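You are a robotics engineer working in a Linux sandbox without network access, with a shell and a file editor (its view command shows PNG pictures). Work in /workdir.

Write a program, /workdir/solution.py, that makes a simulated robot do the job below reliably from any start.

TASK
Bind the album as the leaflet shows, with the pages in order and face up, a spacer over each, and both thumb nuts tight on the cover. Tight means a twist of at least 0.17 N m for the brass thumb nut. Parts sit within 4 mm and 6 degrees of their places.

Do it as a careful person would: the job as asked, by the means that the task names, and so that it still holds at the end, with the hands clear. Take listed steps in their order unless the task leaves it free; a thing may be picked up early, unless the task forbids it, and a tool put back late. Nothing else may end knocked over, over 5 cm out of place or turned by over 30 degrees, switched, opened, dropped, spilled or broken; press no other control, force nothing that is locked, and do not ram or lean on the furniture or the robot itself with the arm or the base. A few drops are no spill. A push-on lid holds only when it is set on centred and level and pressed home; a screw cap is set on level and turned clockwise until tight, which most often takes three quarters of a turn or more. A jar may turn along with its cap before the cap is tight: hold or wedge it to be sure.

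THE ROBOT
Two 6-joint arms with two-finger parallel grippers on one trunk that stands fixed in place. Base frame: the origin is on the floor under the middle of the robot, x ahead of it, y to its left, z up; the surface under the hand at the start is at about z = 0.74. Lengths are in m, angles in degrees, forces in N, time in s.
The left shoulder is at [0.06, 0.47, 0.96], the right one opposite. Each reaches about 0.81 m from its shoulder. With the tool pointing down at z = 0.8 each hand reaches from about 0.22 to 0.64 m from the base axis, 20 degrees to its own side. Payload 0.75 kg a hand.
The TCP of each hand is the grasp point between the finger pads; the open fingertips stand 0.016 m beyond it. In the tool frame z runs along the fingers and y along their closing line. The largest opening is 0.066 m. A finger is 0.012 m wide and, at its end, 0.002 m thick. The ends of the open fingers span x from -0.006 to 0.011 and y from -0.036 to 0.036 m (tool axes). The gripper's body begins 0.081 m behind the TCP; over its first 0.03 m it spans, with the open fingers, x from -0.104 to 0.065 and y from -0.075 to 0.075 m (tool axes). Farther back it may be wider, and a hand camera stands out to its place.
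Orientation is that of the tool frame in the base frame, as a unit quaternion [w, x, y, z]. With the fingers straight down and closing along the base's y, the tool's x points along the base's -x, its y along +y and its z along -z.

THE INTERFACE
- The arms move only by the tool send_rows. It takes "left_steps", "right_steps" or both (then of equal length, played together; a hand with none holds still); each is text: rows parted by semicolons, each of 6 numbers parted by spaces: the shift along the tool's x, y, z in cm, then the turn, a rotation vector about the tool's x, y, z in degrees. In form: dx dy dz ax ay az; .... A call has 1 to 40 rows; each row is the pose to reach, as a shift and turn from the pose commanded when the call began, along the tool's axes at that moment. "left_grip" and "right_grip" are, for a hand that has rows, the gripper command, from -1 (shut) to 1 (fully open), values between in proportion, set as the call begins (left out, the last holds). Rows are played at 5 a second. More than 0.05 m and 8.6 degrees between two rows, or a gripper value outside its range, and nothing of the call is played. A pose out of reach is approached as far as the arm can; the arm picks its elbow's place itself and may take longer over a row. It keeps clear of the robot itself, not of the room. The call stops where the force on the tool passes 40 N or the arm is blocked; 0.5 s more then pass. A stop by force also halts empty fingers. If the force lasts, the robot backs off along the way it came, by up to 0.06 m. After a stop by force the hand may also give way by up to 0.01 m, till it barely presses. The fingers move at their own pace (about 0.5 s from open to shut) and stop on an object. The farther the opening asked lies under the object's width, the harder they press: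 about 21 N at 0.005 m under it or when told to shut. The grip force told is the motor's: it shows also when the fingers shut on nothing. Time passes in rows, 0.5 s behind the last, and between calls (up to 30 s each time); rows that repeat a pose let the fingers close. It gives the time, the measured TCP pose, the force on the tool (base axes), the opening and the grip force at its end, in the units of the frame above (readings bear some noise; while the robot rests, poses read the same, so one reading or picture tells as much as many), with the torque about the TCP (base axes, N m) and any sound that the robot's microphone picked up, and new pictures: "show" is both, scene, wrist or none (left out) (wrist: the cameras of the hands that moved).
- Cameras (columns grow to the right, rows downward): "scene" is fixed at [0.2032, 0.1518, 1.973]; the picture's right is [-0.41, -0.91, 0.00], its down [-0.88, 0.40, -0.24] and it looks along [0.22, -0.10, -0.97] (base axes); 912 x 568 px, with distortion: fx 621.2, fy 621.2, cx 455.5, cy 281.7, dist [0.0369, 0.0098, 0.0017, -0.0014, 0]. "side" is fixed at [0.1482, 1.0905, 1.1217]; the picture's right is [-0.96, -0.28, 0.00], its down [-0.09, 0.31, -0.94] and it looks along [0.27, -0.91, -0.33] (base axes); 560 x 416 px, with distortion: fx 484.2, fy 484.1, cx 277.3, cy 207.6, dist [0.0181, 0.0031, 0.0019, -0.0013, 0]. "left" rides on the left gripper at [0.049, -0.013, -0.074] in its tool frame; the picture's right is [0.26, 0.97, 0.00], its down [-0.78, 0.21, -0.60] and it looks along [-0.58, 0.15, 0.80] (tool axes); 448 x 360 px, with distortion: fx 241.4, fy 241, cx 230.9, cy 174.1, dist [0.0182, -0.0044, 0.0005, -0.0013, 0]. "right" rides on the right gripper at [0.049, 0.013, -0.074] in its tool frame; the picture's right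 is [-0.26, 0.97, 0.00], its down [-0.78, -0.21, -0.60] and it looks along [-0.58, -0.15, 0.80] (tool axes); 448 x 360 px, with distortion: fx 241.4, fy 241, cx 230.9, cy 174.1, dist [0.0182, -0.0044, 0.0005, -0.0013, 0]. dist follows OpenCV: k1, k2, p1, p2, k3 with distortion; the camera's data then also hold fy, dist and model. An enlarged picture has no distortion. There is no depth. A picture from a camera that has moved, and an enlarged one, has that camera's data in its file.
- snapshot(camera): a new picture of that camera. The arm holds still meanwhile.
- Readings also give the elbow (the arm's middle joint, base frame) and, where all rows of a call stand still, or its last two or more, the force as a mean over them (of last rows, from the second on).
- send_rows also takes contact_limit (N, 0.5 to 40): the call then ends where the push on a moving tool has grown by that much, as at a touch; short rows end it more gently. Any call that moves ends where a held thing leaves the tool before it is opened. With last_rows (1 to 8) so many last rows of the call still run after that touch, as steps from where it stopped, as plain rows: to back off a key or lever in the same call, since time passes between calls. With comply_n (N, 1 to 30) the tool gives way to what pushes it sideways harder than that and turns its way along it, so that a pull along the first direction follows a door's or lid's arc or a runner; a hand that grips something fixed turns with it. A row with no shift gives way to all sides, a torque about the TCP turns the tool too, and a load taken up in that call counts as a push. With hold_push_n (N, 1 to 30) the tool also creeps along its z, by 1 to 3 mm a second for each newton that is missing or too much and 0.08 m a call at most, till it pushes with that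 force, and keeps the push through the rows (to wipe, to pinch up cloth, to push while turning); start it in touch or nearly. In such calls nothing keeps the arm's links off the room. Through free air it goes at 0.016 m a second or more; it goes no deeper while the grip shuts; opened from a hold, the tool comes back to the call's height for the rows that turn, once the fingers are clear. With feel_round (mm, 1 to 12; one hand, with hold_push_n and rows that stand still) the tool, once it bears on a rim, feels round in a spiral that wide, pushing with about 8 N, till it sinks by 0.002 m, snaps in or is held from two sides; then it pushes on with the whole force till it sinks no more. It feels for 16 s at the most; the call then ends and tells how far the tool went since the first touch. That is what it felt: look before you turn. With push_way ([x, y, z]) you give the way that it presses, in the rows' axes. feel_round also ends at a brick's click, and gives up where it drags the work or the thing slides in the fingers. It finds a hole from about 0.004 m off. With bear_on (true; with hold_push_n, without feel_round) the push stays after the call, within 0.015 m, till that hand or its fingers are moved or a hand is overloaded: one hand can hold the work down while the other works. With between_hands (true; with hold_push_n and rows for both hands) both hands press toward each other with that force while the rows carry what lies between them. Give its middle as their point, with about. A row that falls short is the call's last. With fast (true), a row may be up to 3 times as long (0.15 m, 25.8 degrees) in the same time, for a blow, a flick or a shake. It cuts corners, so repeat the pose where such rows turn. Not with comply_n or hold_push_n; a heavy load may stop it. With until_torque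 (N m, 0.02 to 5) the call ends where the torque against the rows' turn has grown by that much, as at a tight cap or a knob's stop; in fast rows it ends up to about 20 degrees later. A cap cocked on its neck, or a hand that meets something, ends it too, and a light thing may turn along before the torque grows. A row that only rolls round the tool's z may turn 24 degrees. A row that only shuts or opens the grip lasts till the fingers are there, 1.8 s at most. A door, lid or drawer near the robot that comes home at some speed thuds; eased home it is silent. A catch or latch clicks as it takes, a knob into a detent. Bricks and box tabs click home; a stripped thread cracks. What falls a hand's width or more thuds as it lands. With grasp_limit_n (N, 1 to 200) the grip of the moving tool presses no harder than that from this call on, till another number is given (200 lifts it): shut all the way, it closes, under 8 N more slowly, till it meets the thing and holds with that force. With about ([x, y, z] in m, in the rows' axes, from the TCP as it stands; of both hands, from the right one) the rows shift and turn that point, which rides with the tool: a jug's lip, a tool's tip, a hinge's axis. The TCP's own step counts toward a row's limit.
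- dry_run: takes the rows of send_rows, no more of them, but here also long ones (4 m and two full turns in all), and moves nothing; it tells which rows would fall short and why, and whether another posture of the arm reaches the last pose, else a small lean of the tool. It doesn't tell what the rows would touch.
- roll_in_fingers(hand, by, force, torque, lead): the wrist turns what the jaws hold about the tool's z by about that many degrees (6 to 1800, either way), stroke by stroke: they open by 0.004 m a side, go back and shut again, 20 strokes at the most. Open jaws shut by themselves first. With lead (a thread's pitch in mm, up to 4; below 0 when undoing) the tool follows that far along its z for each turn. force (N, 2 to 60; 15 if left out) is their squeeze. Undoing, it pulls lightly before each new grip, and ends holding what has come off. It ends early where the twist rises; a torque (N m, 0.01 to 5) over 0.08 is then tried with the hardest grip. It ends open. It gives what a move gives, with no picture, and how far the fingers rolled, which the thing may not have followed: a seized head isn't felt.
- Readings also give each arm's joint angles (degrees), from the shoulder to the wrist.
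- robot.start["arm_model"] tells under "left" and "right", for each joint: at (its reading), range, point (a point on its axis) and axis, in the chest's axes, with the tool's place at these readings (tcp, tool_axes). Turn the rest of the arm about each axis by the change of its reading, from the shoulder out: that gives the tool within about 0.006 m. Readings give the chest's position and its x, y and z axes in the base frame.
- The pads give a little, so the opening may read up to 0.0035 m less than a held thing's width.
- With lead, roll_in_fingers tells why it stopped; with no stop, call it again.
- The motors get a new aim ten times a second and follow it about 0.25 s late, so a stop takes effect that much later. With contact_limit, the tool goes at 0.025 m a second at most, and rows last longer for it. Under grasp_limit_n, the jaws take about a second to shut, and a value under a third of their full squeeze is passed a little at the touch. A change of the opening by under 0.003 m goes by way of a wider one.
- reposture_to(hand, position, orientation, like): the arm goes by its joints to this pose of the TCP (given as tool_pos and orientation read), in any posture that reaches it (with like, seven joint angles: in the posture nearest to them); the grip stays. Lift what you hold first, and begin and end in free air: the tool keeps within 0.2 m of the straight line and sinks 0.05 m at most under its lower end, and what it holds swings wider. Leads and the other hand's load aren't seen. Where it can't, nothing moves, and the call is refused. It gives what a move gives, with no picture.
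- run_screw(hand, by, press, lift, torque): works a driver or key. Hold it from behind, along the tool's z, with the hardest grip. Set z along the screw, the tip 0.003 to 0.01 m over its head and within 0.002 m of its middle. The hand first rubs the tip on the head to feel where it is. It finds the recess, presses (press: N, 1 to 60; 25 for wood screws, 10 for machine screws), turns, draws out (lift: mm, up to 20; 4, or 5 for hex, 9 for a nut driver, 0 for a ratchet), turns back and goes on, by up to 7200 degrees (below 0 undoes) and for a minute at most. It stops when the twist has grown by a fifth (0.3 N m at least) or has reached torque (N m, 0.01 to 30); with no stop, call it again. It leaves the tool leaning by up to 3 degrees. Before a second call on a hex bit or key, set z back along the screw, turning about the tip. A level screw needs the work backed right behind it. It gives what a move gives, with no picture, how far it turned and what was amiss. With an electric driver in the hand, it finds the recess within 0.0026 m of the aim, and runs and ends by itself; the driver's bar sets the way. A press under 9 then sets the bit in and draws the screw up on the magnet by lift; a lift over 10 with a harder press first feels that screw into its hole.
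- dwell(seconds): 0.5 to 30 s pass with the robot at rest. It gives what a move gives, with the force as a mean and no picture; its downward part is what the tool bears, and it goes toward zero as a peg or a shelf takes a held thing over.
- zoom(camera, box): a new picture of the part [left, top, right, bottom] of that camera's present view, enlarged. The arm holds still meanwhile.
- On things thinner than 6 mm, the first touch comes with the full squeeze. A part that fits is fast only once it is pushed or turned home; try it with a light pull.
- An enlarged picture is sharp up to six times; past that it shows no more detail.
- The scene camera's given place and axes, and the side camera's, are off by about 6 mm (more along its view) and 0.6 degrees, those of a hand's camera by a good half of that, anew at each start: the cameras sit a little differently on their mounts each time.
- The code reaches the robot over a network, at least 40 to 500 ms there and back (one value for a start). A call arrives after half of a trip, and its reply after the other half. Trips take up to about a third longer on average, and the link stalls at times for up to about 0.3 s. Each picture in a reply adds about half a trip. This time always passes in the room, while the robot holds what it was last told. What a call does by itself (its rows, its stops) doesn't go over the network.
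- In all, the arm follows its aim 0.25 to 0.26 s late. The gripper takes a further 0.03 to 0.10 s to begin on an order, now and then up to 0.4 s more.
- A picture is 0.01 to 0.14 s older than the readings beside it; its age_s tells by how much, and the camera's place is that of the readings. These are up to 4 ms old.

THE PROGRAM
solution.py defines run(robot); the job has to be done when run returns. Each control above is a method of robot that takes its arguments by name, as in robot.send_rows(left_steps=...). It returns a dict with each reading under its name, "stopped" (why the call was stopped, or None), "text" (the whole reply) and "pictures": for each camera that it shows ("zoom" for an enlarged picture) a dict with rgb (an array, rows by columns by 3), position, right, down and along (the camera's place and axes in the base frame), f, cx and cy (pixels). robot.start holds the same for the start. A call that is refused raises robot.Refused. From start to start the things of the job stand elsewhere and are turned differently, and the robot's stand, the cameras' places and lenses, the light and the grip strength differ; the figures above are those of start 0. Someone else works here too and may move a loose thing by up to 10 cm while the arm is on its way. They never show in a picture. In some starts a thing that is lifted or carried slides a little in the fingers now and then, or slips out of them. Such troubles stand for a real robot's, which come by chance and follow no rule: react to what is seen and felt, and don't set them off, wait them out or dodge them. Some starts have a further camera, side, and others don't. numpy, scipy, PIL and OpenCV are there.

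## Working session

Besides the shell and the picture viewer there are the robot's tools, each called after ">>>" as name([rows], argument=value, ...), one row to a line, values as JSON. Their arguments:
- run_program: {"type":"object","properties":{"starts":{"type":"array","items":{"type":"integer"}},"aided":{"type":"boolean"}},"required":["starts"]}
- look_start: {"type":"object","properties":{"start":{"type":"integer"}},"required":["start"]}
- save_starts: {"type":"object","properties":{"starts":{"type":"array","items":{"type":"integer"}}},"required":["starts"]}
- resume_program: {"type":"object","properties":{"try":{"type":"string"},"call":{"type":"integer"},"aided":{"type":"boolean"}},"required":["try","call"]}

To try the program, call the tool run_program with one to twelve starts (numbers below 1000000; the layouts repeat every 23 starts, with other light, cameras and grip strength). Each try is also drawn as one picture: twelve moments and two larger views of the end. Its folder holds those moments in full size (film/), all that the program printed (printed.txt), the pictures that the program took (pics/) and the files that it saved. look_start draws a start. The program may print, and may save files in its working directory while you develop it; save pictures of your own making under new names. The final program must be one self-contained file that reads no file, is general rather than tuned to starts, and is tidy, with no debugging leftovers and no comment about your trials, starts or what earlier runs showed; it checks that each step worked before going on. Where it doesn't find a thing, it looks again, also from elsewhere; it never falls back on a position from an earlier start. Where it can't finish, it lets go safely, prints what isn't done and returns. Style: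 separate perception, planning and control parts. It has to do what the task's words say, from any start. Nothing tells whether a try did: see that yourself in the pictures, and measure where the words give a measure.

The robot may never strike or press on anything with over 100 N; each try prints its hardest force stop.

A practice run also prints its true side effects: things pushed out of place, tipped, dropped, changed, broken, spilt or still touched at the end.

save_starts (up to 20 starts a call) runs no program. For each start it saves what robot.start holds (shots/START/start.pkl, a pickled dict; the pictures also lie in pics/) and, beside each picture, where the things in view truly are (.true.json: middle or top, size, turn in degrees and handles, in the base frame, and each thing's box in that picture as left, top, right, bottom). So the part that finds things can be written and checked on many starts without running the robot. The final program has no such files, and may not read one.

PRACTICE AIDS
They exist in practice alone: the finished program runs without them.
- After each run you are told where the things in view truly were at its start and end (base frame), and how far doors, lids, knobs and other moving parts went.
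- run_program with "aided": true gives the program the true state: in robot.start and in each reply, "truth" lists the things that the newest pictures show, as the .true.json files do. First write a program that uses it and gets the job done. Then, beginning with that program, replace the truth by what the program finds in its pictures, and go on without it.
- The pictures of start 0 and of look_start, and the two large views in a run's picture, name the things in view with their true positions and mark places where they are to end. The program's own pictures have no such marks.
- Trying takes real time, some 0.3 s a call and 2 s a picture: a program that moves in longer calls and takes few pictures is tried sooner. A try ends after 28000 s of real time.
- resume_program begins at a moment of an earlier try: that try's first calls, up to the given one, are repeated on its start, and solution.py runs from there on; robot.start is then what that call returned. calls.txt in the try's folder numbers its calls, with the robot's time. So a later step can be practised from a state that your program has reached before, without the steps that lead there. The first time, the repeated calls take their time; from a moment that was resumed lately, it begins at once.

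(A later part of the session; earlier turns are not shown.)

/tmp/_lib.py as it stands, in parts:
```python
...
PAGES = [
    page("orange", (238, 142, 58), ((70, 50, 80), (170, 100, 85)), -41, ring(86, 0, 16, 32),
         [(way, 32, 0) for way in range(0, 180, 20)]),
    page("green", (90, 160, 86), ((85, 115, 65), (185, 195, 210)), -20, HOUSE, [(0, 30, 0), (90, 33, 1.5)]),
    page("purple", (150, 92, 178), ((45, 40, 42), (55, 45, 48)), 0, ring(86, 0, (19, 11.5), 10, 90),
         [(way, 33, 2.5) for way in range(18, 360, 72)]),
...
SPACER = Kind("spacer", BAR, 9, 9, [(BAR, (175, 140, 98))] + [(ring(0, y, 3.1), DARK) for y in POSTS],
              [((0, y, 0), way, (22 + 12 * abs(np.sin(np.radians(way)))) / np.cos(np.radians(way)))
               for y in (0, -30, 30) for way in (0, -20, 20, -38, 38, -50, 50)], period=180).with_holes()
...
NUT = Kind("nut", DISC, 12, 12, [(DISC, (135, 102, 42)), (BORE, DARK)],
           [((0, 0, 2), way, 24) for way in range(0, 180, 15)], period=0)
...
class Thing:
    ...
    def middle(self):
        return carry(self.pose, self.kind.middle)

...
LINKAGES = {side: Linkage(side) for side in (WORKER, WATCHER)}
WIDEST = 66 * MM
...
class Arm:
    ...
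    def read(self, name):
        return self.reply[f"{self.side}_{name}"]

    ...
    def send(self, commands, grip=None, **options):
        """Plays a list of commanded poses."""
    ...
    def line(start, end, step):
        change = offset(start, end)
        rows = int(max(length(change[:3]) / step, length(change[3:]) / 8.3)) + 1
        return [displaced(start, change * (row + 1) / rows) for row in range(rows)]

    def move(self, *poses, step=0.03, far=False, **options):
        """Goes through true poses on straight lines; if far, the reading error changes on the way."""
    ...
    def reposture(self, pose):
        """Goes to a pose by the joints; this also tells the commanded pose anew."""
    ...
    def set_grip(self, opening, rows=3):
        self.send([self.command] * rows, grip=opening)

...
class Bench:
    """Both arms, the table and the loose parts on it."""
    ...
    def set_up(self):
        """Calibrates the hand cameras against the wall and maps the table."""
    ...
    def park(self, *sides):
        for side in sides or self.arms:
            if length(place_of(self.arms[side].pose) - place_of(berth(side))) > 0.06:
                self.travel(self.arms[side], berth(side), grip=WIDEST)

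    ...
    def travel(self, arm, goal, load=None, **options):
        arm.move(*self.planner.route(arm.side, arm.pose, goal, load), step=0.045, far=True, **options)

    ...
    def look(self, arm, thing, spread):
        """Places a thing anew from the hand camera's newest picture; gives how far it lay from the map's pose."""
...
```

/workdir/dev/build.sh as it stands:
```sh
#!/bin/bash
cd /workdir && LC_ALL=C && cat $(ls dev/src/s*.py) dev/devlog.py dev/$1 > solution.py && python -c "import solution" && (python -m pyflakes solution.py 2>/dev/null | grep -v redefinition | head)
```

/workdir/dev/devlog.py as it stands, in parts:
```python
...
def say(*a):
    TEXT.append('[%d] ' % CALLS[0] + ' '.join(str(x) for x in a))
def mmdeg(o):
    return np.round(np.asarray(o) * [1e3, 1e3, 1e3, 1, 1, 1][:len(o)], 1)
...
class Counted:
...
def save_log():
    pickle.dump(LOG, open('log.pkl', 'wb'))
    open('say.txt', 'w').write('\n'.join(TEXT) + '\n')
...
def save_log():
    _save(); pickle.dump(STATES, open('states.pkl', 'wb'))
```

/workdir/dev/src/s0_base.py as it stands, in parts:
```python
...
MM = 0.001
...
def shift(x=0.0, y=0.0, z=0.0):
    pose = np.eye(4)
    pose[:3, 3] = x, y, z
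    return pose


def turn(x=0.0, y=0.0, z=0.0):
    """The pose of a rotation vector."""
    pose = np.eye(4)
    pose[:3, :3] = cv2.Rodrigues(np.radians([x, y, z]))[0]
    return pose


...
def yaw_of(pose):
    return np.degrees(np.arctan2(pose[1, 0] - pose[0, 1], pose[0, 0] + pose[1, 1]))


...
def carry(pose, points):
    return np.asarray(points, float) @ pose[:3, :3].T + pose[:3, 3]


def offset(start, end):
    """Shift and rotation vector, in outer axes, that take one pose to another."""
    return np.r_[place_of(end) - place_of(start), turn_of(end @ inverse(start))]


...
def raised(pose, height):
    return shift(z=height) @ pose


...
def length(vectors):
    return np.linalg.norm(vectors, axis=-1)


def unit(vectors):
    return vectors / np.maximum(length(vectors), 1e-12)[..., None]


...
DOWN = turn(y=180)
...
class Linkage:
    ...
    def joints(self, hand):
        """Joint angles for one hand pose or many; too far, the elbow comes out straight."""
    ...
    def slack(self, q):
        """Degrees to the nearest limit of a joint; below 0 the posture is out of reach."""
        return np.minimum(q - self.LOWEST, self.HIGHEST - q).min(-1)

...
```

>>> run_program(starts=[15,17,18,9])

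```text
start 15: the program ran to its end; ended at 114 s after 48 calls; force stops 0; side effects: none; picture: runs/032_start15/film.png
truly, at the start (base frame, m): album back middle [0.49, 0.082, 0.777], turned -85.0 degrees; orange album page middle [0.429, 0.304, 0.745], turned 87.0 degrees; album spacer middle [0.625, 0.069, 0.744], turned 160.0 degrees; green album page middle [0.356, -0.095, 0.745], turned 164.0 degrees; album spacer middle [0.518, -0.127, 0.744], turned -61.0 degrees; purple album page middle [0.59, 0.532, 0.745], turned -102.0 degrees; album spacer middle [0.632, -0.141, 0.744], turned 32.0 degrees; yellow album page middle [0.363, 0.503, 0.745], turned -84.0 degrees; album spacer middle [0.564, -0.359, 0.744], turned -89.0 degrees; pink album page middle [0.599, 0.328, 0.745], turned -176.0 degrees; album spacer middle [0.552, -0.292, 0.744], turned -76.0 degrees; album cover middle [0.366, -0.32, 0.747], turned -77.0 degrees; brass thumb nut middle [0.595, -0.027, 0.746], turned -153.0 degrees; brass thumb nut middle [0.619, 0.191, 0.746], turned -113.0 degrees
truly, at the end (base frame, m): album back middle [0.49, 0.082, 0.777], turned -85.0 degrees; orange album page middle [0.429, 0.304, 0.745], turned 87.0 degrees; album spacer middle [0.625, 0.069, 0.744], turned 160.0 degrees; green album page middle [0.527, -0.487, 0.745], turned -178.0 degrees; album spacer middle [0.475, -0.173, 0.744], turned 1.0 degrees; purple album page middle [0.59, 0.532, 0.745], turned -102.0 degrees; album spacer middle [0.356, -0.16, 0.744], turned -44.0 degrees; yellow album page middle [0.363, 0.503, 0.745], turned -84.0 degrees; album spacer middle [0.564, -0.359, 0.744], turned -89.0 degrees; pink album page middle [0.599, 0.328, 0.745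], turned -176.0 degrees; album spacer middle [0.552, -0.292, 0.744], turned -76.0 degrees; album cover middle [0.366, -0.32, 0.747], turned -77.0 degrees; brass thumb nut middle [0.595, -0.027, 0.746], turned -153.0 degrees; brass thumb nut middle [0.619, 0.191, 0.746], turned -113.0 degrees

start 17: the program ran to its end; ended at 93 s after 38 calls; force stops 0; side effects: none; picture: runs/032_start17/film.png
truly, at the start (base frame, m): album back middle [0.558, 0.073, 0.777], turned -106.0 degrees; orange album page middle [0.304, 0.219, 0.745], turned -87.0 degrees; album spacer middle [0.6, -0.329, 0.744], turned 104.0 degrees; green album page middle [0.308, -0.149, 0.745], turned -90.0 degrees; album spacer middle [0.626, -0.087, 0.744], turned 41.0 degrees; purple album page middle [0.554, 0.469, 0.745], turned 148.0 degrees; album spacer middle [0.439, -0.103, 0.744], turned 104.0 degrees; yellow album page middle [0.291, 0.47, 0.745], turned -94.0 degrees; album spacer middle [0.42, 0.129, 0.744], turned -27.0 degrees; pink album page middle [0.551, 0.274, 0.745], turned -3.0 degrees; album spacer middle [0.551, -0.191, 0.744], turned 78.0 degrees; album cover middle [0.338, -0.34, 0.747], turned -100.0 degrees; brass thumb nut middle [0.278, 0.044, 0.746], turned 136.0 degrees; brass thumb nut middle [0.41, 0.288, 0.746], turned -89.0 degrees
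truly, at the end (base frame, m): album back middle [0.558, 0.073, 0.777], turned -106.0 degrees; orange album page middle [0.304, 0.219, 0.745], turned -87.0 degrees; album spacer middle [0.499, -0.338, 0.744], turned 163.0 degrees; green album page middle [0.308, -0.149, 0.745], turned -90.0 degrees; album spacer middle [0.631, -0.084, 0.744], turned 72.0 degrees; purple album page middle [0.554, 0.469, 0.745], turned 148.0 degrees; album spacer middle [0.439, -0.103, 0.744], turned 104.0 degrees; yellow album page middle [0.291, 0.47, 0.745], turned -94.0 degrees; album spacer middle [0.42, 0.129, 0.744], turned -27.0 degrees; pink album page middle [0.551, 0.274, 0.745], turned -3.0 degrees; album spacer middle [0.513, -0.477, 0.744], turned -93.0 degrees; album cover middle [0.338, -0.34, 0.747], turned -100.0 degrees; brass thumb nut middle [0.278, 0.044, 0.746], turned 136.0 degrees; brass thumb nut middle [0.41, 0.288, 0.746], turned -89.0 degrees

start 18: the program ran to its end; ended at 92 s after 30 calls; force stops 0; side effects: none; picture: runs/032_start18/film.png
truly, at the start (base frame, m): album back middle [0.459, -0.017, 0.777], turned -91.0 degrees; orange album page middle [0.376, 0.169, 0.745], turned -96.0 degrees; album spacer middle [0.534, -0.151, 0.744], turned -91.0 degrees; green album page middle [0.348, -0.235, 0.745], turned -95.0 degrees; album spacer middle [0.6, -0.493, 0.744], turned -100.0 degrees; purple album page middle [0.672, 0.403, 0.745], turned -22.0 degrees; album spacer middle [0.727, -0.244, 0.744], turned -179.0 degrees; yellow album page middle [0.351, 0.369, 0.745], turned 76.0 degrees; album spacer middle [0.547, -0.39, 0.744], turned -80.0 degrees; pink album page middle [0.526, 0.215, 0.745], turned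 -102.0 degrees; album spacer middle [0.583, -0.292, 0.744], turned 60.0 degrees; album cover middle [0.358, -0.457, 0.747], turned 102.0 degrees; brass thumb nut middle [0.299, -0.071, 0.746], turned 11.0 degrees; brass thumb nut middle [0.49, -0.225, 0.746], turned -144.0 degrees
truly, at the end (base frame, m): album back middle [0.459, -0.017, 0.777], turned -91.0 degrees; orange album page middle [0.376, 0.169, 0.745], turned -96.0 degrees; album spacer middle [0.524, -0.308, 0.744], turned 105.0 degrees; green album page middle [0.348, -0.235, 0.745], turned -95.0 degrees; album spacer middle [0.6, -0.493, 0.744], turned -100.0 degrees; purple album page middle [0.672, 0.403, 0.745], turned -22.0 degrees; album spacer middle [0.727, -0.244, 0.744], turned -179.0 degrees; yellow album page middle [0.351, 0.369, 0.745], turned 76.0 degrees; album spacer middle [0.547, -0.39, 0.744], turned -80.0 degrees; pink album page middle [0.526, 0.215, 0.745], turned -102.0 degrees; album spacer middle [0.477, -0.614, 0.744], turned -105.0 degrees; album cover middle [0.358, -0.457, 0.747], turned 102.0 degrees; brass thumb nut middle [0.299, -0.071, 0.746], turned 11.0 degrees; brass thumb nut middle [0.49, -0.225, 0.746], turned -144.0 degrees

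start 9: the program ran to its end; ended at 87 s after 31 calls; force stops 0; side effects: none; picture: runs/032_start9/film.png
truly, at the start (base frame, m): album back middle [0.535, 0.029, 0.777], turned 7.0 degrees; orange album page middle [0.399, 0.228, 0.745], turned -89.0 degrees; album spacer middle [0.683, -0.123, 0.744], turned 139.0 degrees; green album page middle [0.406, -0.178, 0.745], turned -179.0 degrees; album spacer middle [0.631, -0.476, 0.744], turned 133.0 degrees; purple album page middle [0.602, 0.459, 0.745], turned -134.0 degrees; album spacer middle [0.685, -0.205, 0.744], turned -92.0 degrees; yellow album page middle [0.417, 0.422, 0.745], turned -102.0 degrees; album spacer middle [0.604, -0.273, 0.744], turned -111.0 degrees; pink album page middle [0.609, 0.244, 0.745], turned -115.0 degrees; album spacer middle [0.743, -0.384, 0.744], turned -110.0 degrees; album cover middle [0.403, -0.358, 0.747], turned -91.0 degrees; brass thumb nut middle [0.359, -0.049, 0.746], turned 4.0 degrees; brass thumb nut middle [0.38, 0.018, 0.746], turned 130.0 degrees
truly, at the end (base frame, m): album back middle [0.535, 0.029, 0.777], turned 7.0 degrees; orange album page middle [0.399, 0.228, 0.745], turned -89.0 degrees; album spacer middle [0.444, -0.546, 0.744], turned -59.0 degrees; green album page middle [0.406, -0.178, 0.745], turned -179.0 degrees; album spacer middle [0.632, -0.478, 0.744], turned 134.0 degrees; purple album page middle [0.602, 0.459, 0.745], turned -134.0 degrees; album spacer middle [0.537, -0.389, 0.744], turned -180.0 degrees; yellow album page middle [0.417, 0.422, 0.745], turned -102.0 degrees; album spacer middle [0.604, -0.273, 0.744], turned -111.0 degrees; pink album page middle [0.609, 0.244, 0.745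], turned -115.0 degrees; album spacer middle [0.764, -0.297, 0.744], turned -113.0 degrees; album cover middle [0.403, -0.358, 0.747], turned -91.0 degrees; brass thumb nut middle [0.359, -0.049, 0.746], turned 4.0 degrees; brass thumb nut middle [0.38, 0.018, 0.746], turned 130.0 degrees
```

```bash
cd /workdir/runs; for s in 15 17 18 9; do echo == $s; cut -c1-210 032_start$s/say.txt; done
```

```text
== 15
[2] mount right 1.00 [ 2.   0.3 -3.5  0.1 -0.  -0.1]
[5] mount left 0.99 [-2.6  1.7 -0.3 -0.   0.  -0.1]
[7] table True [ 0.282  0.7   -0.56   0.718]
[7] map 14 of 14 []
[7] move green page right tilt 0 30 [ 0.359 -0.094] -> [ 0.59 -0.49] 180
[8] look right green page grid True quality 1.82 moved [-6.7  3.3  0.   0.1 -0.   0.1] err [ 0.7 -2.5 -0.6  6. ]
[9] look right green page grid True quality 1.83 moved [ 1.  -0.7 -0.3  0.  -0.1  0.1] err [ 0.1 -2.2 -0.6  6.5]
[11] grasp off [-0.7 -1.3 -0.7 -0.3  0.2  0.1]
[12] closed 0.0288 33.0 off [-0.6 -1.1 -0.8 -0.3  0.2  0.3]
[14] placed 0.0288 [ 0.7  0.7  0.4  0.  -0.  -0. ]
[16] move spacer right tilt 33 49 [ 0.635 -0.14 ] -> [ 0.357 -0.15 ] -45
[17] look right spacer grid True quality 1.56 moved [-7.1 -0.9  0.2  0.  -0.  -0.2] err [ 2.1 -4.8  0.1  4.2]
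[18] look right spacer grid True quality 1.56 moved [-0.2 -0.6  0.3  0.  -0.   0.1] err [ 1.3 -5.  -0.1  4.4]
[20] grasp off [-0.6  2.4  2.   0.2 -0.2  0.3]
[21] closed 0.0 23.2 off [ 3.9  2.1  8.5  0.2 -0.8  0.2]
[21] TROUBLE the fingers missed the spacer
[26] move spacer right tilt 26 49 [ 0.628 -0.141] -> [ 0.357 -0.15 ] -45
[28] look right spacer grid True quality 1.80 moved [ 4.9  2.2 -0.  -0.  -0.  28.3] err [ 0.4 -4.3  0.1  4.8]
[28] move spacer right tilt 26 28 [ 0.633 -0.139] -> [ 0.357 -0.15 ] -45
[29] look right spacer grid True quality 1.86 moved [-0.2  0.4 -0.   0.  -0.   0. ] err [ 1.3 -4.3 -0.1  4.5]
[30] look right spacer grid True quality 1.85 moved [ 0.3 -0.6  0.1  0.   0.  -0. ] err [ 1.1 -4.6  0.1  4.7]
[32] grasp off [-0.3  0.4  1.2  0.2 -0.3  0.4]
[33] closed 0.0213 33.6 off [ 0.7  0.5  1.6  0.  -0.3  0.5]
[35] placed 0.0213 [-0.5 -1.9 -0.  -0.5  0.3 -0. ]
[37] move spacer right tilt 0 22 [ 0.521 -0.126] -> [ 0.477 -0.17 ] 180
[38] look right spacer grid True quality 1.86 moved [-3.3  2.8  0.1 -0.   0.  -0. ] err [-1.2 -3.  -0.2  5.4]
[39] look right spacer grid True quality 1.87 moved [-0.4 -0.   0.1 -0.   0.1  0. ] err [-0.8 -2.9 -0.2  5.7]
[41] grasp off [ 1.  -1.4  1.4  0.  -0.1 -0.2]
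[42] closed 0.0209 32.8 off [ 2.2  0.6  1.6  0.5 -0.3  0. ]
[44] placed 0.0209 [-2.6  0.4  2.7 -0.3  0.3  0.3]
[48] map 14 of 14 []
[48] real 93.75652050971985
== 17
[2] mount right 1.00 [-2.5  1.6 -4.9  0.   0.   0. ]
[5] mount left 0.98 [ 2.5  1.7 -0.5  0.1 -0.  -0.2]
[7] table True [ 0.23   0.694 -0.566  0.698]
[7] map 14 of 14 []
[7] move spacer right tilt -40 49 [ 0.628 -0.091] -> [ 0.47  -0.476] -45
[9] look right spacer grid True quality 1.78 moved [-1.4 11.4  0.1  0.1 -0.  -0.1] err [-3.3  5.   2.7 -4.9]
[10] look right spacer grid True quality 1.74 moved [-0.2  0.6 -0.1 -0.   0.   0.1] err [-3.8  5.2  2.6 -4.8]
[12] grasp off [-0.7  0.3  0.7 -0.1 -0.1  0.1]
[13] closed 0.0 25.2 off [ 4.5  1.7  8.6  0.4 -0.9  0.3]
[13] TROUBLE the fingers missed the spacer
[18] no move [ 0.62616441 -0.07854219  0.74004132]
[18] move spacer right tilt 0 22 [ 0.553 -0.195] -> [ 0.515 -0.476] -90
[19] look right spacer grid True quality 1.82 moved [-1.5  4.4  0.   0.1 -0.   0. ] err [ 1.   3.9  0.7 -5.2]
[20] look right spacer grid True quality 1.82 moved [ 0.2  0.2  0.2  0.  -0.   0.1] err [ 0.9  4.1  0.7 -5.5]
[22] grasp off [-0.5 -0.8  0.7 -0.1  0.2 -0.1]
[23] closed 0.0209 32.8 off [ 2.4  0.8  0.5  0.1 -0.5 -0.1]
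[25] placed 0.0209 [-1.5 -0.6  0.1 -0.   0.3 -0.2]
[27] move spacer right tilt 0 22 [ 0.601 -0.332] -> [ 0.5   -0.336] 165
[28] look right spacer grid True quality 1.87 moved [-0.7  3.1  0.2  0.  -0.  -0.1] err [ 0.4  3.8  0.5 -5.3]
[29] look right spacer grid True quality 1.86 moved [-0.   0.5  0.  -0.1  0.1  0. ] err [ 0.2  3.7  0.5 -5.6]
[31] grasp off [-0.4 -1.1  0.3 -0.   0.2 -0.2]
[32] closed 0.0209 33.4 off [ 0.6 -0.5  0.3  0.  -0.1 -0.1]
[34] placed 0.0209 [ 0.6 -1.   0.7 -0.1 -0.1 -0.2]
[38] map 14 of 14 []
[38] real 75.2829041481018
== 18
[2] mount right 1.00 [-0.7  2.  -1.2 -0.  -0.   0.1]
[5] mount left 0.99 [ 0.9  1.  -5.6 -0.  -0.  -0. ]
[7] table True [ 0.286  0.6   -0.66   0.662]
[7] map 14 of 14 []
[7] no move [ 0.73104993 -0.24284805  0.74000585]
[7] move spacer right tilt 0 22 [ 0.587 -0.292] -> [ 0.481 -0.61 ] -105
[8] look right spacer grid True quality 1.83 moved [-5.3 -4.2  0.1  0.   0.  -0.1] err [-0.7 -2.1 -3.6  5.7]
[9] look right spacer grid True quality 1.80 moved [-32.5 -14.6  -0.   -0.1   0.   -1. ] err [-2.  -1.8 -3.7  5.8]
[9] move spacer right tilt 0 22 [ 0.549 -0.31 ] -> [ 0.496 -0.59 ] 120
[10] look right spacer grid True quality 1.62 moved [-32.3 -15.1  -0.    0.1   0.    1. ] err [-2.2 -2.  -3.6  6. ]
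[10] move spacer right tilt 10 22 [ 0.517 -0.326] -> [ 0.481 -0.61 ] -105
[11] look right spacer grid True quality 1.86 moved [-1.6 -3.   0.1  0.  -0.   0.1] err [ 0.9 -1.9 -3.2  6.8]
[12] look right spacer grid True quality 1.84 moved [ 0.4 -0.4 -0.1  0.1 -0.1  0. ] err [ 0.5 -1.7 -2.9  7.3]
[14] grasp off [-1.2  1.1  0.5 -0.1  0.3  0.1]
[15] closed 0.0209 33.0 off [-0.   0.7  0.5 -0.   0.1  0.2]
[17] placed 0.0209 [-0.9 -0.1  1.6  0.   0.2  0.1]
[19] move spacer right tilt 10 22 [ 0.538 -0.151] -> [ 0.526 -0.31 ] -75
[20] look right spacer grid True quality 1.85 moved [-4.5 -8.5  0.1  0.  -0.   0.2] err [ 0.3 -1.2 -4.   6.1]
[21] look right spacer grid True quality 1.84 moved [ 0.5  0.  -0.1  0.1 -0.1 -0. ] err [-0.5 -1.1 -3.7  6.3]
[23] grasp off [0.2 0.9 1.  0.2 0.  0.1]
[24] closed 0.0209 32.5 off [ 1.4  0.1  0.6 -0.  -0.1  0.1]
[26] placed 0.0209 [-1.9  0.2  3.  -0.   0.3  0.1]
[30] map 14 of 14 []
[30] real 74.277667760849
== 9
[2] mount right 1.00 [ 2.2  2.2 -0.  -0.2 -0.   0.3]
[5] mount left 0.99 [-0.3 -0.1  0.7  0.  -0.  -0.1]
[7] table True [ 0.342  0.646 -0.614  0.774]
[7] map 14 of 14 []
[7] move spacer right tilt -40 22 [ 0.693 -0.126] -> [ 0.447 -0.544] -60
[9] look right spacer grid True quality 1.83 moved [-10.    3.9   0.3   0.   -0.   -0.1] err [-2.1 -0.1  1.2  0.5]
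[10] look right spacer grid True quality 1.79 moved [-1.2  0.2  0.3 -0.1 -0.  -0.2] err [-2.4 -0.1  1.   0.3]
[12] grasp off [ 0.1 -1.1  1.1  0.1  0.1 -0.2]
[13] closed 0.0215 32.9 off [ 0.2  0.6  1.2 -0.1 -0.1 -0. ]
[15] placed 0.0215 [-0.8  0.3  1.9 -0.2  0.1  0. ]
[17] move spacer right tilt 33 22 [ 0.753 -0.387] -> [ 0.537 -0.384] 0
[19] look right spacer grid True quality 1.83 moved [-10.9   8.2   0.2   0.   -0.    0.4] err [-2.1 -0.2  1.4 -0.5]
[20] look right spacer grid True quality 1.41 moved [42.6 76.8  0.2  0.1 -0.  -4.2] err [-2.5  0.1  2.  -0.6]
[20] no move [ 0.78510315 -0.3024793   0.74031525]
[20] move spacer right tilt -26 22 [ 0.695 -0.208] -> [ 0.537 -0.384] 0
[21] look right spacer grid True quality 1.85 moved [-11.3   8.4   0.4  -0.   -0.1   0.1] err [-2.2 -0.9  1.  -0.4]
[22] look right spacer grid True quality 1.78 moved [-0.1 -0.   0.4 -0.1  0.1 -0.1] err [-2.4 -0.9  1.2 -0.5]
[24] grasp off [-1.1 -0.3 -0.4 -0.  -0.3  0.2]
[25] closed 0.0215 33.1 off [-0.7  0.   0.1  0.1 -0.   0.2]
[27] placed 0.0215 [-0.6 -0.2 -2.2 -0.2  0.2  0.3]
[31] map 14 of 14 []
[31] real 76.42388558387756
```

```bash
cd /workdir/dev; cat > x7.py <<'EOF'


def run(robot):
    robot = Counted(robot); t0 = time.time()
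    try:
        B = Bench(robot); B.set_up(); P = B.planner
        def nearest(t): return min(LINKAGES, key=lambda s: length(t.middle[:2] - LINKAGES[s].shoulder[:2]))
        far = lambda t: -min(length(t.middle[:2] - l.shoulder[:2]) for l in LINKAGES.values()) - 0.05 * abs(np.sin(np.radians(yaw_of(t.pose) + 90 - 20)))
        for kind, local, tilt, deep in ((SPACER, (0, 0, 9), -38, 5), (SPACER, (0, 0, 9), 26, 5), (PAGES[2], (40, 0, 2), -26, 4), (NUT, (0, 0, 12), -26, 4)):
            t = sorted([t for t in P.things if t.kind is kind], key=far)[0]
            side = nearest(t); A = B.arms[side]; B.park(*[s for s in LINKAGES if s != side])
            def hand():
                p = carry(t.pose, np.array(local) * MM); d = p - A.linkage.shoulder
                return shift(*p) @ turn(z=np.degrees(np.arctan2(d[1], d[0])) + (180 if tilt > 0 else 0)) @ turn(y=tilt) @ DOWN @ shift(x=np.sign(tilt) * 4.5 * MM), unit(d * [1, 1, 0])
            h, d = hand(); say(kind.name, side, np.round(t.middle, 3), np.round(A.linkage.joints(h)))
            if A.linkage.slack(A.linkage.joints(h)) < 0: continue
            B.travel(A, h @ shift(z=-0.07), grip=WIDEST, show='wrist'); B.look(A, t, 0.03); h, d = hand()
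            A.move(raised(h, 0.012), grip=0.0); A.set_grip(0.0, 2)
            A.move(raised(h, -deep * MM), step=0.005); say('pressed', mmdeg(offset(h, A.pose)), A.read('force'))
            A.move(shift(*-0.05 * d) @ raised(h, -deep * MM), step=0.008); say('dragged', mmdeg(offset(h, A.pose)), A.read('force'))
            A.move(raised(A.pose, 0.03))
            A.move(shift(*-0.05 * d) @ h @ shift(z=-0.07), grip=WIDEST, show='wrist'); B.look(A, t, 0.06)
        B.park()
    except Exception:
        say(traceback.format_exc())
    say('real', time.time() - t0)
    save_log()
EOF
./build.sh x7.py
```

```text
(no output)
```

>>> run_program(starts=[15,17,18])

```text
start 15: the program ran to its end; ended at 50 s after 23 calls; force stops 0; side effects: none; picture: runs/033_start15/film.png
truly, at the start (base frame, m): album back middle [0.49, 0.082, 0.777], turned -85.0 degrees; orange album page middle [0.429, 0.304, 0.745], turned 87.0 degrees; album spacer middle [0.625, 0.069, 0.744], turned 160.0 degrees; green album page middle [0.356, -0.095, 0.745], turned 164.0 degrees; album spacer middle [0.518, -0.127, 0.744], turned -61.0 degrees; purple album page middle [0.59, 0.532, 0.745], turned -102.0 degrees; album spacer middle [0.632, -0.141, 0.744], turned 32.0 degrees; yellow album page middle [0.363, 0.503, 0.745], turned -84.0 degrees; album spacer middle [0.564, -0.359, 0.744], turned -89.0 degrees; pink album page middle [0.599, 0.328, 0.745], turned -176.0 degrees; album spacer middle [0.552, -0.292, 0.744], turned -76.0 degrees; album cover middle [0.366, -0.32, 0.747], turned -77.0 degrees; brass thumb nut middle [0.595, -0.027, 0.746], turned -153.0 degrees; brass thumb nut middle [0.619, 0.191, 0.746], turned -113.0 degrees
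truly, at the end (base frame, m): album back middle [0.49, 0.082, 0.777], turned -85.0 degrees; orange album page middle [0.429, 0.304, 0.745], turned 87.0 degrees; album spacer middle [0.623, 0.071, 0.744], turned 161.0 degrees; green album page middle [0.356, -0.095, 0.745], turned 164.0 degrees; album spacer middle [0.518, -0.127, 0.744], turned -61.0 degrees; purple album page middle [0.549, 0.524, 0.745], turned -99.0 degrees; album spacer middle [0.632, -0.141, 0.744], turned 32.0 degrees; yellow album page middle [0.363, 0.503, 0.745], turned -84.0 degrees; album spacer middle [0.564, -0.359, 0.744], turned -89.0 degrees; pink album page middle [0.599, 0.328, 0.745], turned -176.0 degrees; album spacer middle [0.552, -0.292, 0.744], turned -76.0 degrees; album cover middle [0.366, -0.32, 0.747], turned -77.0 degrees; brass thumb nut middle [0.595, -0.027, 0.746], turned -153.0 degrees; brass thumb nut middle [0.619, 0.191, 0.746], turned -113.0 degrees

start 17: the program ran to its end; ended at 76 s after 32 calls; force stops 0; side effects: none; picture: runs/033_start17/film.png
truly, at the start (base frame, m): album back middle [0.558, 0.073, 0.777], turned -106.0 degrees; orange album page middle [0.304, 0.219, 0.745], turned -87.0 degrees; album spacer middle [0.6, -0.329, 0.744], turned 104.0 degrees; green album page middle [0.308, -0.149, 0.745], turned -90.0 degrees; album spacer middle [0.626, -0.087, 0.744], turned 41.0 degrees; purple album page middle [0.554, 0.469, 0.745], turned 148.0 degrees; album spacer middle [0.439, -0.103, 0.744], turned 104.0 degrees; yellow album page middle [0.291, 0.47, 0.745], turned -94.0 degrees; album spacer middle [0.42, 0.129, 0.744], turned -27.0 degrees; pink album page middle [0.551, 0.274, 0.745], turned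 -3.0 degrees; album spacer middle [0.551, -0.191, 0.744], turned 78.0 degrees; album cover middle [0.338, -0.34, 0.747], turned -100.0 degrees; brass thumb nut middle [0.278, 0.044, 0.746], turned 136.0 degrees; brass thumb nut middle [0.41, 0.288, 0.746], turned -89.0 degrees
truly, at the end (base frame, m): album back middle [0.558, 0.073, 0.777], turned -106.0 degrees; orange album page middle [0.304, 0.219, 0.745], turned -87.0 degrees; album spacer middle [0.6, -0.329, 0.744], turned 104.0 degrees; green album page middle [0.308, -0.149, 0.745], turned -90.0 degrees; album spacer middle [0.625, -0.089, 0.744], turned 41.0 degrees; purple album page middle [0.539, 0.468, 0.745], turned 148.0 degrees; album spacer middle [0.439, -0.103, 0.744], turned 104.0 degrees; yellow album page middle [0.291, 0.47, 0.745], turned -94.0 degrees; album spacer middle [0.42, 0.129, 0.744], turned -27.0 degrees; pink album page middle [0.551, 0.274, 0.745], turned -3.0 degrees; album spacer middle [0.551, -0.191, 0.744], turned 78.0 degrees; album cover middle [0.338, -0.34, 0.747], turned -100.0 degrees; brass thumb nut middle [0.278, 0.044, 0.746], turned 137.0 degrees; brass thumb nut middle [0.41, 0.288, 0.746], turned -89.0 degrees

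start 18: the program ran to its end; ended at 89 s after 32 calls; force stops 0; side effects: none; picture: runs/033_start18/film.png
truly, at the start (base frame, m): album back middle [0.459, -0.017, 0.777], turned -91.0 degrees; orange album page middle [0.376, 0.169, 0.745], turned -96.0 degrees; album spacer middle [0.534, -0.151, 0.744], turned -91.0 degrees; green album page middle [0.348, -0.235, 0.745], turned -95.0 degrees; album spacer middle [0.6, -0.493, 0.744], turned -100.0 degrees; purple album page middle [0.672, 0.403, 0.745], turned -22.0 degrees; album spacer middle [0.727, -0.244, 0.744], turned -179.0 degrees; yellow album page middle [0.351, 0.369, 0.745], turned 76.0 degrees; album spacer middle [0.547, -0.39, 0.744], turned -80.0 degrees; pink album page middle [0.526, 0.215, 0.745], turned -102.0 degrees; album spacer middle [0.583, -0.292, 0.744], turned 60.0 degrees; album cover middle [0.358, -0.457, 0.747], turned 102.0 degrees; brass thumb nut middle [0.299, -0.071, 0.746], turned 11.0 degrees; brass thumb nut middle [0.49, -0.225, 0.746], turned -144.0 degrees
truly, at the end (base frame, m): album back middle [0.459, -0.017, 0.777], turned -91.0 degrees; orange album page middle [0.376, 0.169, 0.745], turned -96.0 degrees; album spacer middle [0.534, -0.151, 0.744], turned -91.0 degrees; green album page middle [0.348, -0.235, 0.745], turned -95.0 degrees; album spacer middle [0.6, -0.493, 0.744], turned -100.0 degrees; purple album page middle [0.655, 0.405, 0.745], turned -22.0 degrees; album spacer middle [0.724, -0.244, 0.744], turned -179.0 degrees; yellow album page middle [0.351, 0.369, 0.745], turned 76.0 degrees; album spacer middle [0.547, -0.39, 0.744], turned -80.0 degrees; pink album page middle [0.526, 0.215, 0.745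], turned -102.0 degrees; album spacer middle [0.583, -0.292, 0.744], turned 60.0 degrees; album cover middle [0.358, -0.457, 0.747], turned 102.0 degrees; brass thumb nut middle [0.299, -0.071, 0.746], turned 11.0 degrees; brass thumb nut middle [0.49, -0.225, 0.746], turned -143.0 degrees
```

```bash
cd /workdir/runs; for s in 15 17 18; do echo == $s; tail -n +5 033_start$s/say.txt | cut -c1-170 ; done
```

```text
== 15
[7] spacer left [0.629 0.07  0.74 ] [35. 63. 51. -0. 28.  0.]
[9] look left spacer grid True quality 1.72 moved [-2.9 -0.7  0.3 -0.  -0.1 -0.2] err [ 2.6 -0.1 -1.2 -0.5]
[12] pressed [ 2.2 -0.9  0.8 -0.1 -0.3  0. ] [-10.7, 8.6, 5.5]
[13] dragged [-40.8  27.2  -3.5  -0.1  -0.2  -0.2] [9.7, -6.5, -4.5]
[15] look left spacer grid True quality 1.68 moved [-2.6  1.7  0.1  0.  -0.   0.1] err [ 2.7 -0.2 -1.2 -0.5]
[15] spacer left [0.623 0.071 0.74 ] [  35.   71.   30.   -0.   53. -180.]
[15] purple page left [0.593 0.533 0.74 ] [-10.  41.  93.  -0.  20.   0.]
[16] look left purple page grid True quality 1.79 moved [-2.6 -2.9 -0.1  0.  -0.2 -0.2] err [ 0.8  0.5 -1.  -0.7]
[19] pressed [ 1.2  0.6  0.2  0.1 -0.4 -0.1] [-8.9, -2.5, 6.9]
[20] dragged [-46.1  -7.2   0.3   0.1  -0.7   0.1] [5.9, 1.3, -2.3]
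[22] look left purple page grid True quality 1.81 moved [-43.   -7.4  -0.1   0.    0.1   2.3] err [ 0.9  0.6 -1.  -0.6]
[23] nut right [ 0.598 -0.026  0.74 ] [40. 80. 11.  0. 63. -0.]
[23] real 31.96846580505371
== 17
[7] spacer right [ 0.628 -0.091  0.74 ] [34. 59. 58.  0. 25.  0.]
[9] look right spacer grid True quality 1.81 moved [-6.  12.3  0.   0.1 -0.   0.1] err [ 2.9  4.9  2.3 -5.6]
[12] pressed [ 2.8  1.   0.3  0.3 -0.6 -0.2] [-11.5, -9.0, 6.8]
[13] dragged [-40.3 -28.3  -4.3   0.2  -0.2   0.1] [9.0, 4.8, -4.9]
[15] look right spacer grid True quality 1.77 moved [-1.5 -0.3  0.1 -0.   0.  -0.1] err [ 2.7  4.5  2.4 -6.1]
[15] spacer right [ 0.62  -0.079  0.74 ] [ 35.  67.  37.   0.  49. 180.]
[17] purple page left [0.556 0.465 0.74 ] [  2.  38. 100.   0.  16.  -0.]
[18] look left purple page grid True quality 1.80 moved [-1.2  2.3 -0.1  0.1 -0.1  0.1] err [-6.3 -0.9  3.2  2.7]
[21] pressed [ 2.7 -0.4  0.8  0.1 -0.8  0. ] [-4.7, -0.4, 8.3]
[22] dragged [-45.3   0.6   1.2   0.   -0.8  -0.2] [6.5, -0.5, -1.7]
[24] look left purple page grid True quality 1.78 moved [-15.7   0.5  -0.   -0.1   0.   -0.1] err [-6.9 -1.3  3.3  2.5]
[24] nut left [0.279 0.041 0.74 ] [ 63.  31. 110.  -0.  12.  -0.]
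[25] look left nut grid True quality 1.73 moved [-7.9 -9.3 -0.  -0.  -0.   0. ] err [-7.4  2.5  2.3  2.7]
[28] pressed [ 1.  -2.7  1.6 -0.7 -0.7 -0.1] [-2.5, 4.4, 8.7]
[29] dragged [-5.6  9.6  0.1 -0.8 -0.6 -0.2] [0.5, -4.5, 2.8]
[31] look left nut grid True quality 1.70 moved [ 2.1  0.9 -0.  -0.  -0.   0.1] err [-7.9  2.4  2.7  2.3]
[32] real 47.50177812576294
== 18
[7] spacer right [ 0.731 -0.243  0.74 ] [19. 66. 44. -0. 32.  0.]
[9] look right spacer grid True quality 1.79 moved [ -0.  -11.4   0.1   0.   -0.1  -0. ] err [ 4.7 -4.3 -4.4  5.2]
[12] pressed [ 2.9  0.3  1.1  0.4 -0.8 -0.1] [-12.4, -4.1, 5.0]
[13] dragged [-47.1 -13.9  -3.3   0.1  -0.   -0. ] [11.2, 4.3, -4.4]
[15] look right spacer grid True quality 1.75 moved [-3.  -0.6 -0.   0.   0.   0. ] err [ 4.4 -4.1 -4.1  5.8]
[15] spacer right [ 0.728 -0.255  0.74 ] [  18.   80.   11.    0.   63. -180.]
[16] purple page left [0.677 0.404 0.74 ] [ 5. 48. 78.  0. 28. -0.]
[17] look left purple page grid True quality 1.79 moved [-4.4 -2.9  0.   0.2 -0.  -0.1] err [-1.6 -0.5  0.4  1. ]
[20] pressed [ 2.7  0.2  0.1  0.  -0.8 -0. ] [-1.0, 0.3, 4.7]
[21] dragged [-45.6   5.6   0.2   0.1  -0.9   0.1] [7.8, -0.8, -3.0]
[23] look left purple page grid True quality 1.74 moved [-16.3   1.8   0.1   0.    0.1   0.3] err [-1.6 -0.5  0.3  1. ]
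[24] nut right [ 0.494 -0.224  0.74 ] [ 29.  33. 106.  -0.  15.   0.]
[25] look right nut grid True quality 1.73 moved [-1.  -9.3 -0.1 -0.   0.  -0. ] err [ 2.2 -2.4 -4.5  6.5]
[28] pressed [ 1.6  2.4  0.2  0.4 -0.4  0.1] [-6.4, -2.3, 5.8]
[29] dragged [-44.3 -23.   -2.6   0.1   0.2   0.1] [4.4, 3.4, -4.3]
[31] look right nut grid True quality 1.68 moved [ 0.2 -0.6 -0.   0.  -0.  -0. ] err [ 2.4 -2.2 -4.4  6.7]
[32] real 49.79288983345032
```

```bash
cd /workdir/dev; python - <<'EOF'
s=open('x7.py').read()
s=s.replace("((SPACER, (0, 0, 9), -38, 5), (SPACER, (0, 0, 9), 26, 5), (PAGES[2], (40, 0, 2), -26, 4), (NUT, (0, 0, 12), -26, 4))","((SPACER, (0, 0, 9), -38, 0), (SPACER, (0, 0, 9), -38, 14), (PAGES[2], (40, 0, 2), -26, 0), (NUT, (0, 0, 12), -33, 0))")
s=s.replace("""            A.move(raised(h, -deep * MM), step=0.005); say('pressed', mmdeg(offset(h, A.pose)), A.read('force'))
            A.move(shift(*-0.05 * d) @ raised(h, -deep * MM), step=0.008); say('dragged', mmdeg(offset(h, A.pose)), A.read('force'))
            A.move(raised(A.pose, 0.03))
""","""            A.move(raised(h, -(deep or 1) * MM), step=0.005); say('pressed', mmdeg(offset(h, A.pose)), A.read('force'))
            if deep: A.move(shift(*-0.05 * d) @ raised(h, -deep * MM), step=0.008)
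            else:
                c = A.command
                A.send([c] * 3 + A.line(c, shift(*-0.055 * d) @ c, 0.004), hold_push_n=6, push_way=(-c[2, :3]).tolist()); say(A.reply['text'][:0])
            say('dragged', mmdeg(offset(h, A.pose)), A.read('force'))
            A.move(raised(A.pose, 0.05)); A.reposture(raised(A.pose, 0.01))
""")
open('x7.py','w').write(s)
EOF
./build.sh x7.py
```

```text
(no output)
```

>>> run_program(starts=[15,18])

```text
start 15: the program ran to its end; ended at 33 s after 14 calls; force stops 0; side effects: none; picture: runs/034_start15/film.png
truly, at the start (base frame, m): album back middle [0.49, 0.082, 0.777], turned -85.0 degrees; orange album page middle [0.429, 0.304, 0.745], turned 87.0 degrees; album spacer middle [0.625, 0.069, 0.744], turned 160.0 degrees; green album page middle [0.356, -0.095, 0.745], turned 164.0 degrees; album spacer middle [0.518, -0.127, 0.744], turned -61.0 degrees; purple album page middle [0.59, 0.532, 0.745], turned -102.0 degrees; album spacer middle [0.632, -0.141, 0.744], turned 32.0 degrees; yellow album page middle [0.363, 0.503, 0.745], turned -84.0 degrees; album spacer middle [0.564, -0.359, 0.744], turned -89.0 degrees; pink album page middle [0.599, 0.328, 0.745], turned -176.0 degrees; album spacer middle [0.552, -0.292, 0.744], turned -76.0 degrees; album cover middle [0.366, -0.32, 0.747], turned -77.0 degrees; brass thumb nut middle [0.595, -0.027, 0.746], turned -153.0 degrees; brass thumb nut middle [0.619, 0.191, 0.746], turned -113.0 degrees
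truly, at the end (base frame, m): album back middle [0.489, 0.083, 0.777], turned -84.0 degrees; orange album page middle [0.429, 0.304, 0.745], turned 87.0 degrees; album spacer middle [0.625, 0.069, 0.744], turned 160.0 degrees; green album page middle [0.356, -0.095, 0.745], turned 164.0 degrees; album spacer middle [0.518, -0.127, 0.744], turned -61.0 degrees; purple album page middle [0.59, 0.532, 0.745], turned -102.0 degrees; album spacer middle [0.632, -0.141, 0.744], turned 32.0 degrees; yellow album page middle [0.363, 0.503, 0.745], turned -84.0 degrees; album spacer middle [0.564, -0.359, 0.744], turned -89.0 degrees; pink album page middle [0.599, 0.328, 0.745], turned -176.0 degrees; album spacer middle [0.552, -0.292, 0.744], turned -76.0 degrees; album cover middle [0.366, -0.32, 0.747], turned -77.0 degrees; brass thumb nut middle [0.595, -0.027, 0.746], turned -153.0 degrees; brass thumb nut middle [0.619, 0.191, 0.746], turned -113.0 degrees; album leaflet middle [0.808, 0.057, 0.873], turned -90.0 degrees

start 18: the program ran to its end; ended at 35 s after 14 calls; force stops 0; side effects: none; picture: runs/034_start18/film.png
truly, at the start (base frame, m): album back middle [0.459, -0.017, 0.777], turned -91.0 degrees; orange album page middle [0.376, 0.169, 0.745], turned -96.0 degrees; album spacer middle [0.534, -0.151, 0.744], turned -91.0 degrees; green album page middle [0.348, -0.235, 0.745], turned -95.0 degrees; album spacer middle [0.6, -0.493, 0.744], turned -100.0 degrees; purple album page middle [0.672, 0.403, 0.745], turned -22.0 degrees; album spacer middle [0.727, -0.244, 0.744], turned -179.0 degrees; yellow album page middle [0.351, 0.369, 0.745], turned 76.0 degrees; album spacer middle [0.547, -0.39, 0.744],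 turned -80.0 degrees; pink album page middle [0.526, 0.215, 0.745], turned -102.0 degrees; album spacer middle [0.583, -0.292, 0.744], turned 60.0 degrees; album cover middle [0.358, -0.457, 0.747], turned 102.0 degrees; brass thumb nut middle [0.299, -0.071, 0.746], turned 11.0 degrees; brass thumb nut middle [0.49, -0.225, 0.746], turned -144.0 degrees
truly, at the end (base frame, m): album back middle [0.459, -0.017, 0.777], turned -91.0 degrees; orange album page middle [0.376, 0.169, 0.745], turned -96.0 degrees; album spacer middle [0.534, -0.151, 0.744], turned -91.0 degrees; green album page middle [0.348, -0.235, 0.745], turned -95.0 degrees; album spacer middle [0.6, -0.493, 0.744], turned -100.0 degrees; purple album page middle [0.672, 0.403, 0.745], turned -22.0 degrees; album spacer middle [0.727, -0.244, 0.744], turned -179.0 degrees; yellow album page middle [0.351, 0.369, 0.745], turned 76.0 degrees; album spacer middle [0.547, -0.39, 0.744], turned -80.0 degrees; pink album page middle [0.526, 0.215, 0.745], turned -102.0 degrees; album spacer middle [0.583, -0.292, 0.744], turned 60.0 degrees; album cover middle [0.358, -0.457, 0.747], turned 102.0 degrees; brass thumb nut middle [0.299, -0.071, 0.746], turned 11.0 degrees; brass thumb nut middle [0.49, -0.225, 0.746], turned -144.0 degrees; album leaflet middle [0.771, 0.048, 0.873], turned -97.0 degrees
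```

```bash
cd /workdir/runs; for s in 15 18; do echo == $s; tail -n +5 034_start$s/say.txt | cut -c1-170 ; done
```

```text
== 15
[7] spacer left [0.629 0.07  0.74 ] [35. 63. 51. -0. 28.  0.]
[9] look left spacer grid True quality 1.71 moved [-3.  -0.7  0.2 -0.  -0.1 -0.2] err [ 2.6 -0.2 -1.2 -0.7]
[12] pressed [ 0.8  0.4  1.3  0.1 -0.1 -0.2] [-10.5, 7.8, 2.7]
[13] 
[13] dragged [-30.7  19.7  -7.9  -2.5  -3.5  -0.1] [12.1, -8.3, 5.1]
[14] short left t: 33.2
left_tool_pos: [0.5893, 0.0932, 0.7721]
left_orientation: [0.333, 0.278, 0.894, -0.108]
left_force: [7.2, -6.3, -4.8]
left_moment: [0.08, 0.06, -0.01]
left_opening: 0.0
left_finger_force: 24.9
left_joint angles: [35.5, 52.3, 0.0, 73.0, -0.7, 13.7, 1.4]
left_elbow: [0.283, 0.311, 1.096]
right_tool_pos: [0.1205, -0.7799, 0.9813]
right_orientation: [-0.006, 0.642, 0.767, 0.005]
right_force: [-0.4, 2.3, -0.6]
right_moment: [0.01, 0.01, -0.03]
right_opening: 0.066
right_finger_force: 0.0
right_joint angles: [-79.0, -5.4, 0.0, 111.5, 0.0, 74.8, 0.9]
right_elbow: [0.0661, -0.501, 1.264]
left joints allow a turn about the tool's z of: [180.0, -170.0]
chest position: [0.0, 0.0001, 0.9601]
chest axes: [[1.0, 0.0, 0.0], [0.0, 1.0, 0.0], [0.0, 0.0, 1.0]]
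[14] Traceback (most recent call last):
  File "solution.py", line 1975, in run
    A.move(raised(A.pose, 0.05)); A.reposture(raised(A.pose, 0.01))
    ~~~~~~^^^^^^^^^^^^^^^^^^^^^^
  File "solution.py", line 1247, in move
    self.send(commands[1:], **options)
    ~~~~~~~~~^^^^^^^^^^^^^^^^^^^^^^^^^
  File "solution.py", line 1224, in send
    raise Trouble(f"the {self.side} arm fell short")
<run_path>.Trouble: the left arm fell short

[14] real 24.812272548675537
== 18
[7] spacer right [ 0.731 -0.243  0.74 ] [19. 66. 44. -0. 32.  0.]
[9] look right spacer grid True quality 1.79 moved [ -0.1 -11.4   0.2   0.   -0.1  -0.1] err [ 4.8 -4.1 -4.3  5.4]
[12] pressed [ 1.7  0.   1.5  0.4 -0.5  0.1] [-2.2, -1.2, 2.1]
[13] 
[13] dragged [-38.5 -10.8  -7.9   1.5  -3.2   0.5] [13.2, 3.4, 5.8]
[14] short right t: 35.2
left_tool_pos: [0.1209, 0.7795, 0.9807]
left_orientation: [-0.005, -0.641, 0.768, -0.003]
left_force: [-0.3, -1.4, -0.9]
left_moment: [0.04, -0.02, -0.08]
left_opening: 0.0661
left_finger_force: 0.1
left_joint angles: [-78.8, -5.6, 0.0, 111.8, -0.1, 74.5, 0.8]
left_elbow: [0.066, 0.4989, 1.264]
right_tool_pos: [0.6861, -0.268, 0.7739]
right_orientation: [0.32, -0.089, 0.94, 0.08]
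right_force: [4.9, -0.3, -4.2]
right_moment: [0.02, -0.11, 0.0]
right_opening: 0.0
right_finger_force: 25.7
right_joint angles: [17.5, 54.1, 0.0, 67.4, 3.7, 20.1, 3.5]
right_elbow: [0.325, -0.386, 1.0881]
right joints allow a turn about the tool's z of: [170.0, -180.0]
chest position: [-0.0001, 0.0001, 0.9599]
chest axes: [[1.0, 0.0, 0.0], [0.0, 1.0, 0.0], [0.0, 0.0, 1.0]]
[14] Traceback (most recent call last):
  File "solution.py", line 1975, in run
    A.move(raised(A.pose, 0.05)); A.reposture(raised(A.pose, 0.01))
    ~~~~~~^^^^^^^^^^^^^^^^^^^^^^
  File "solution.py", line 1247, in move
    self.send(commands[1:], **options)
    ~~~~~~~~~^^^^^^^^^^^^^^^^^^^^^^^^^
  File "solution.py", line 1224, in send
    raise Trouble(f"the {self.side} arm fell short")
<run_path>.Trouble: the right arm fell short

[14] real 26.195160627365112
```

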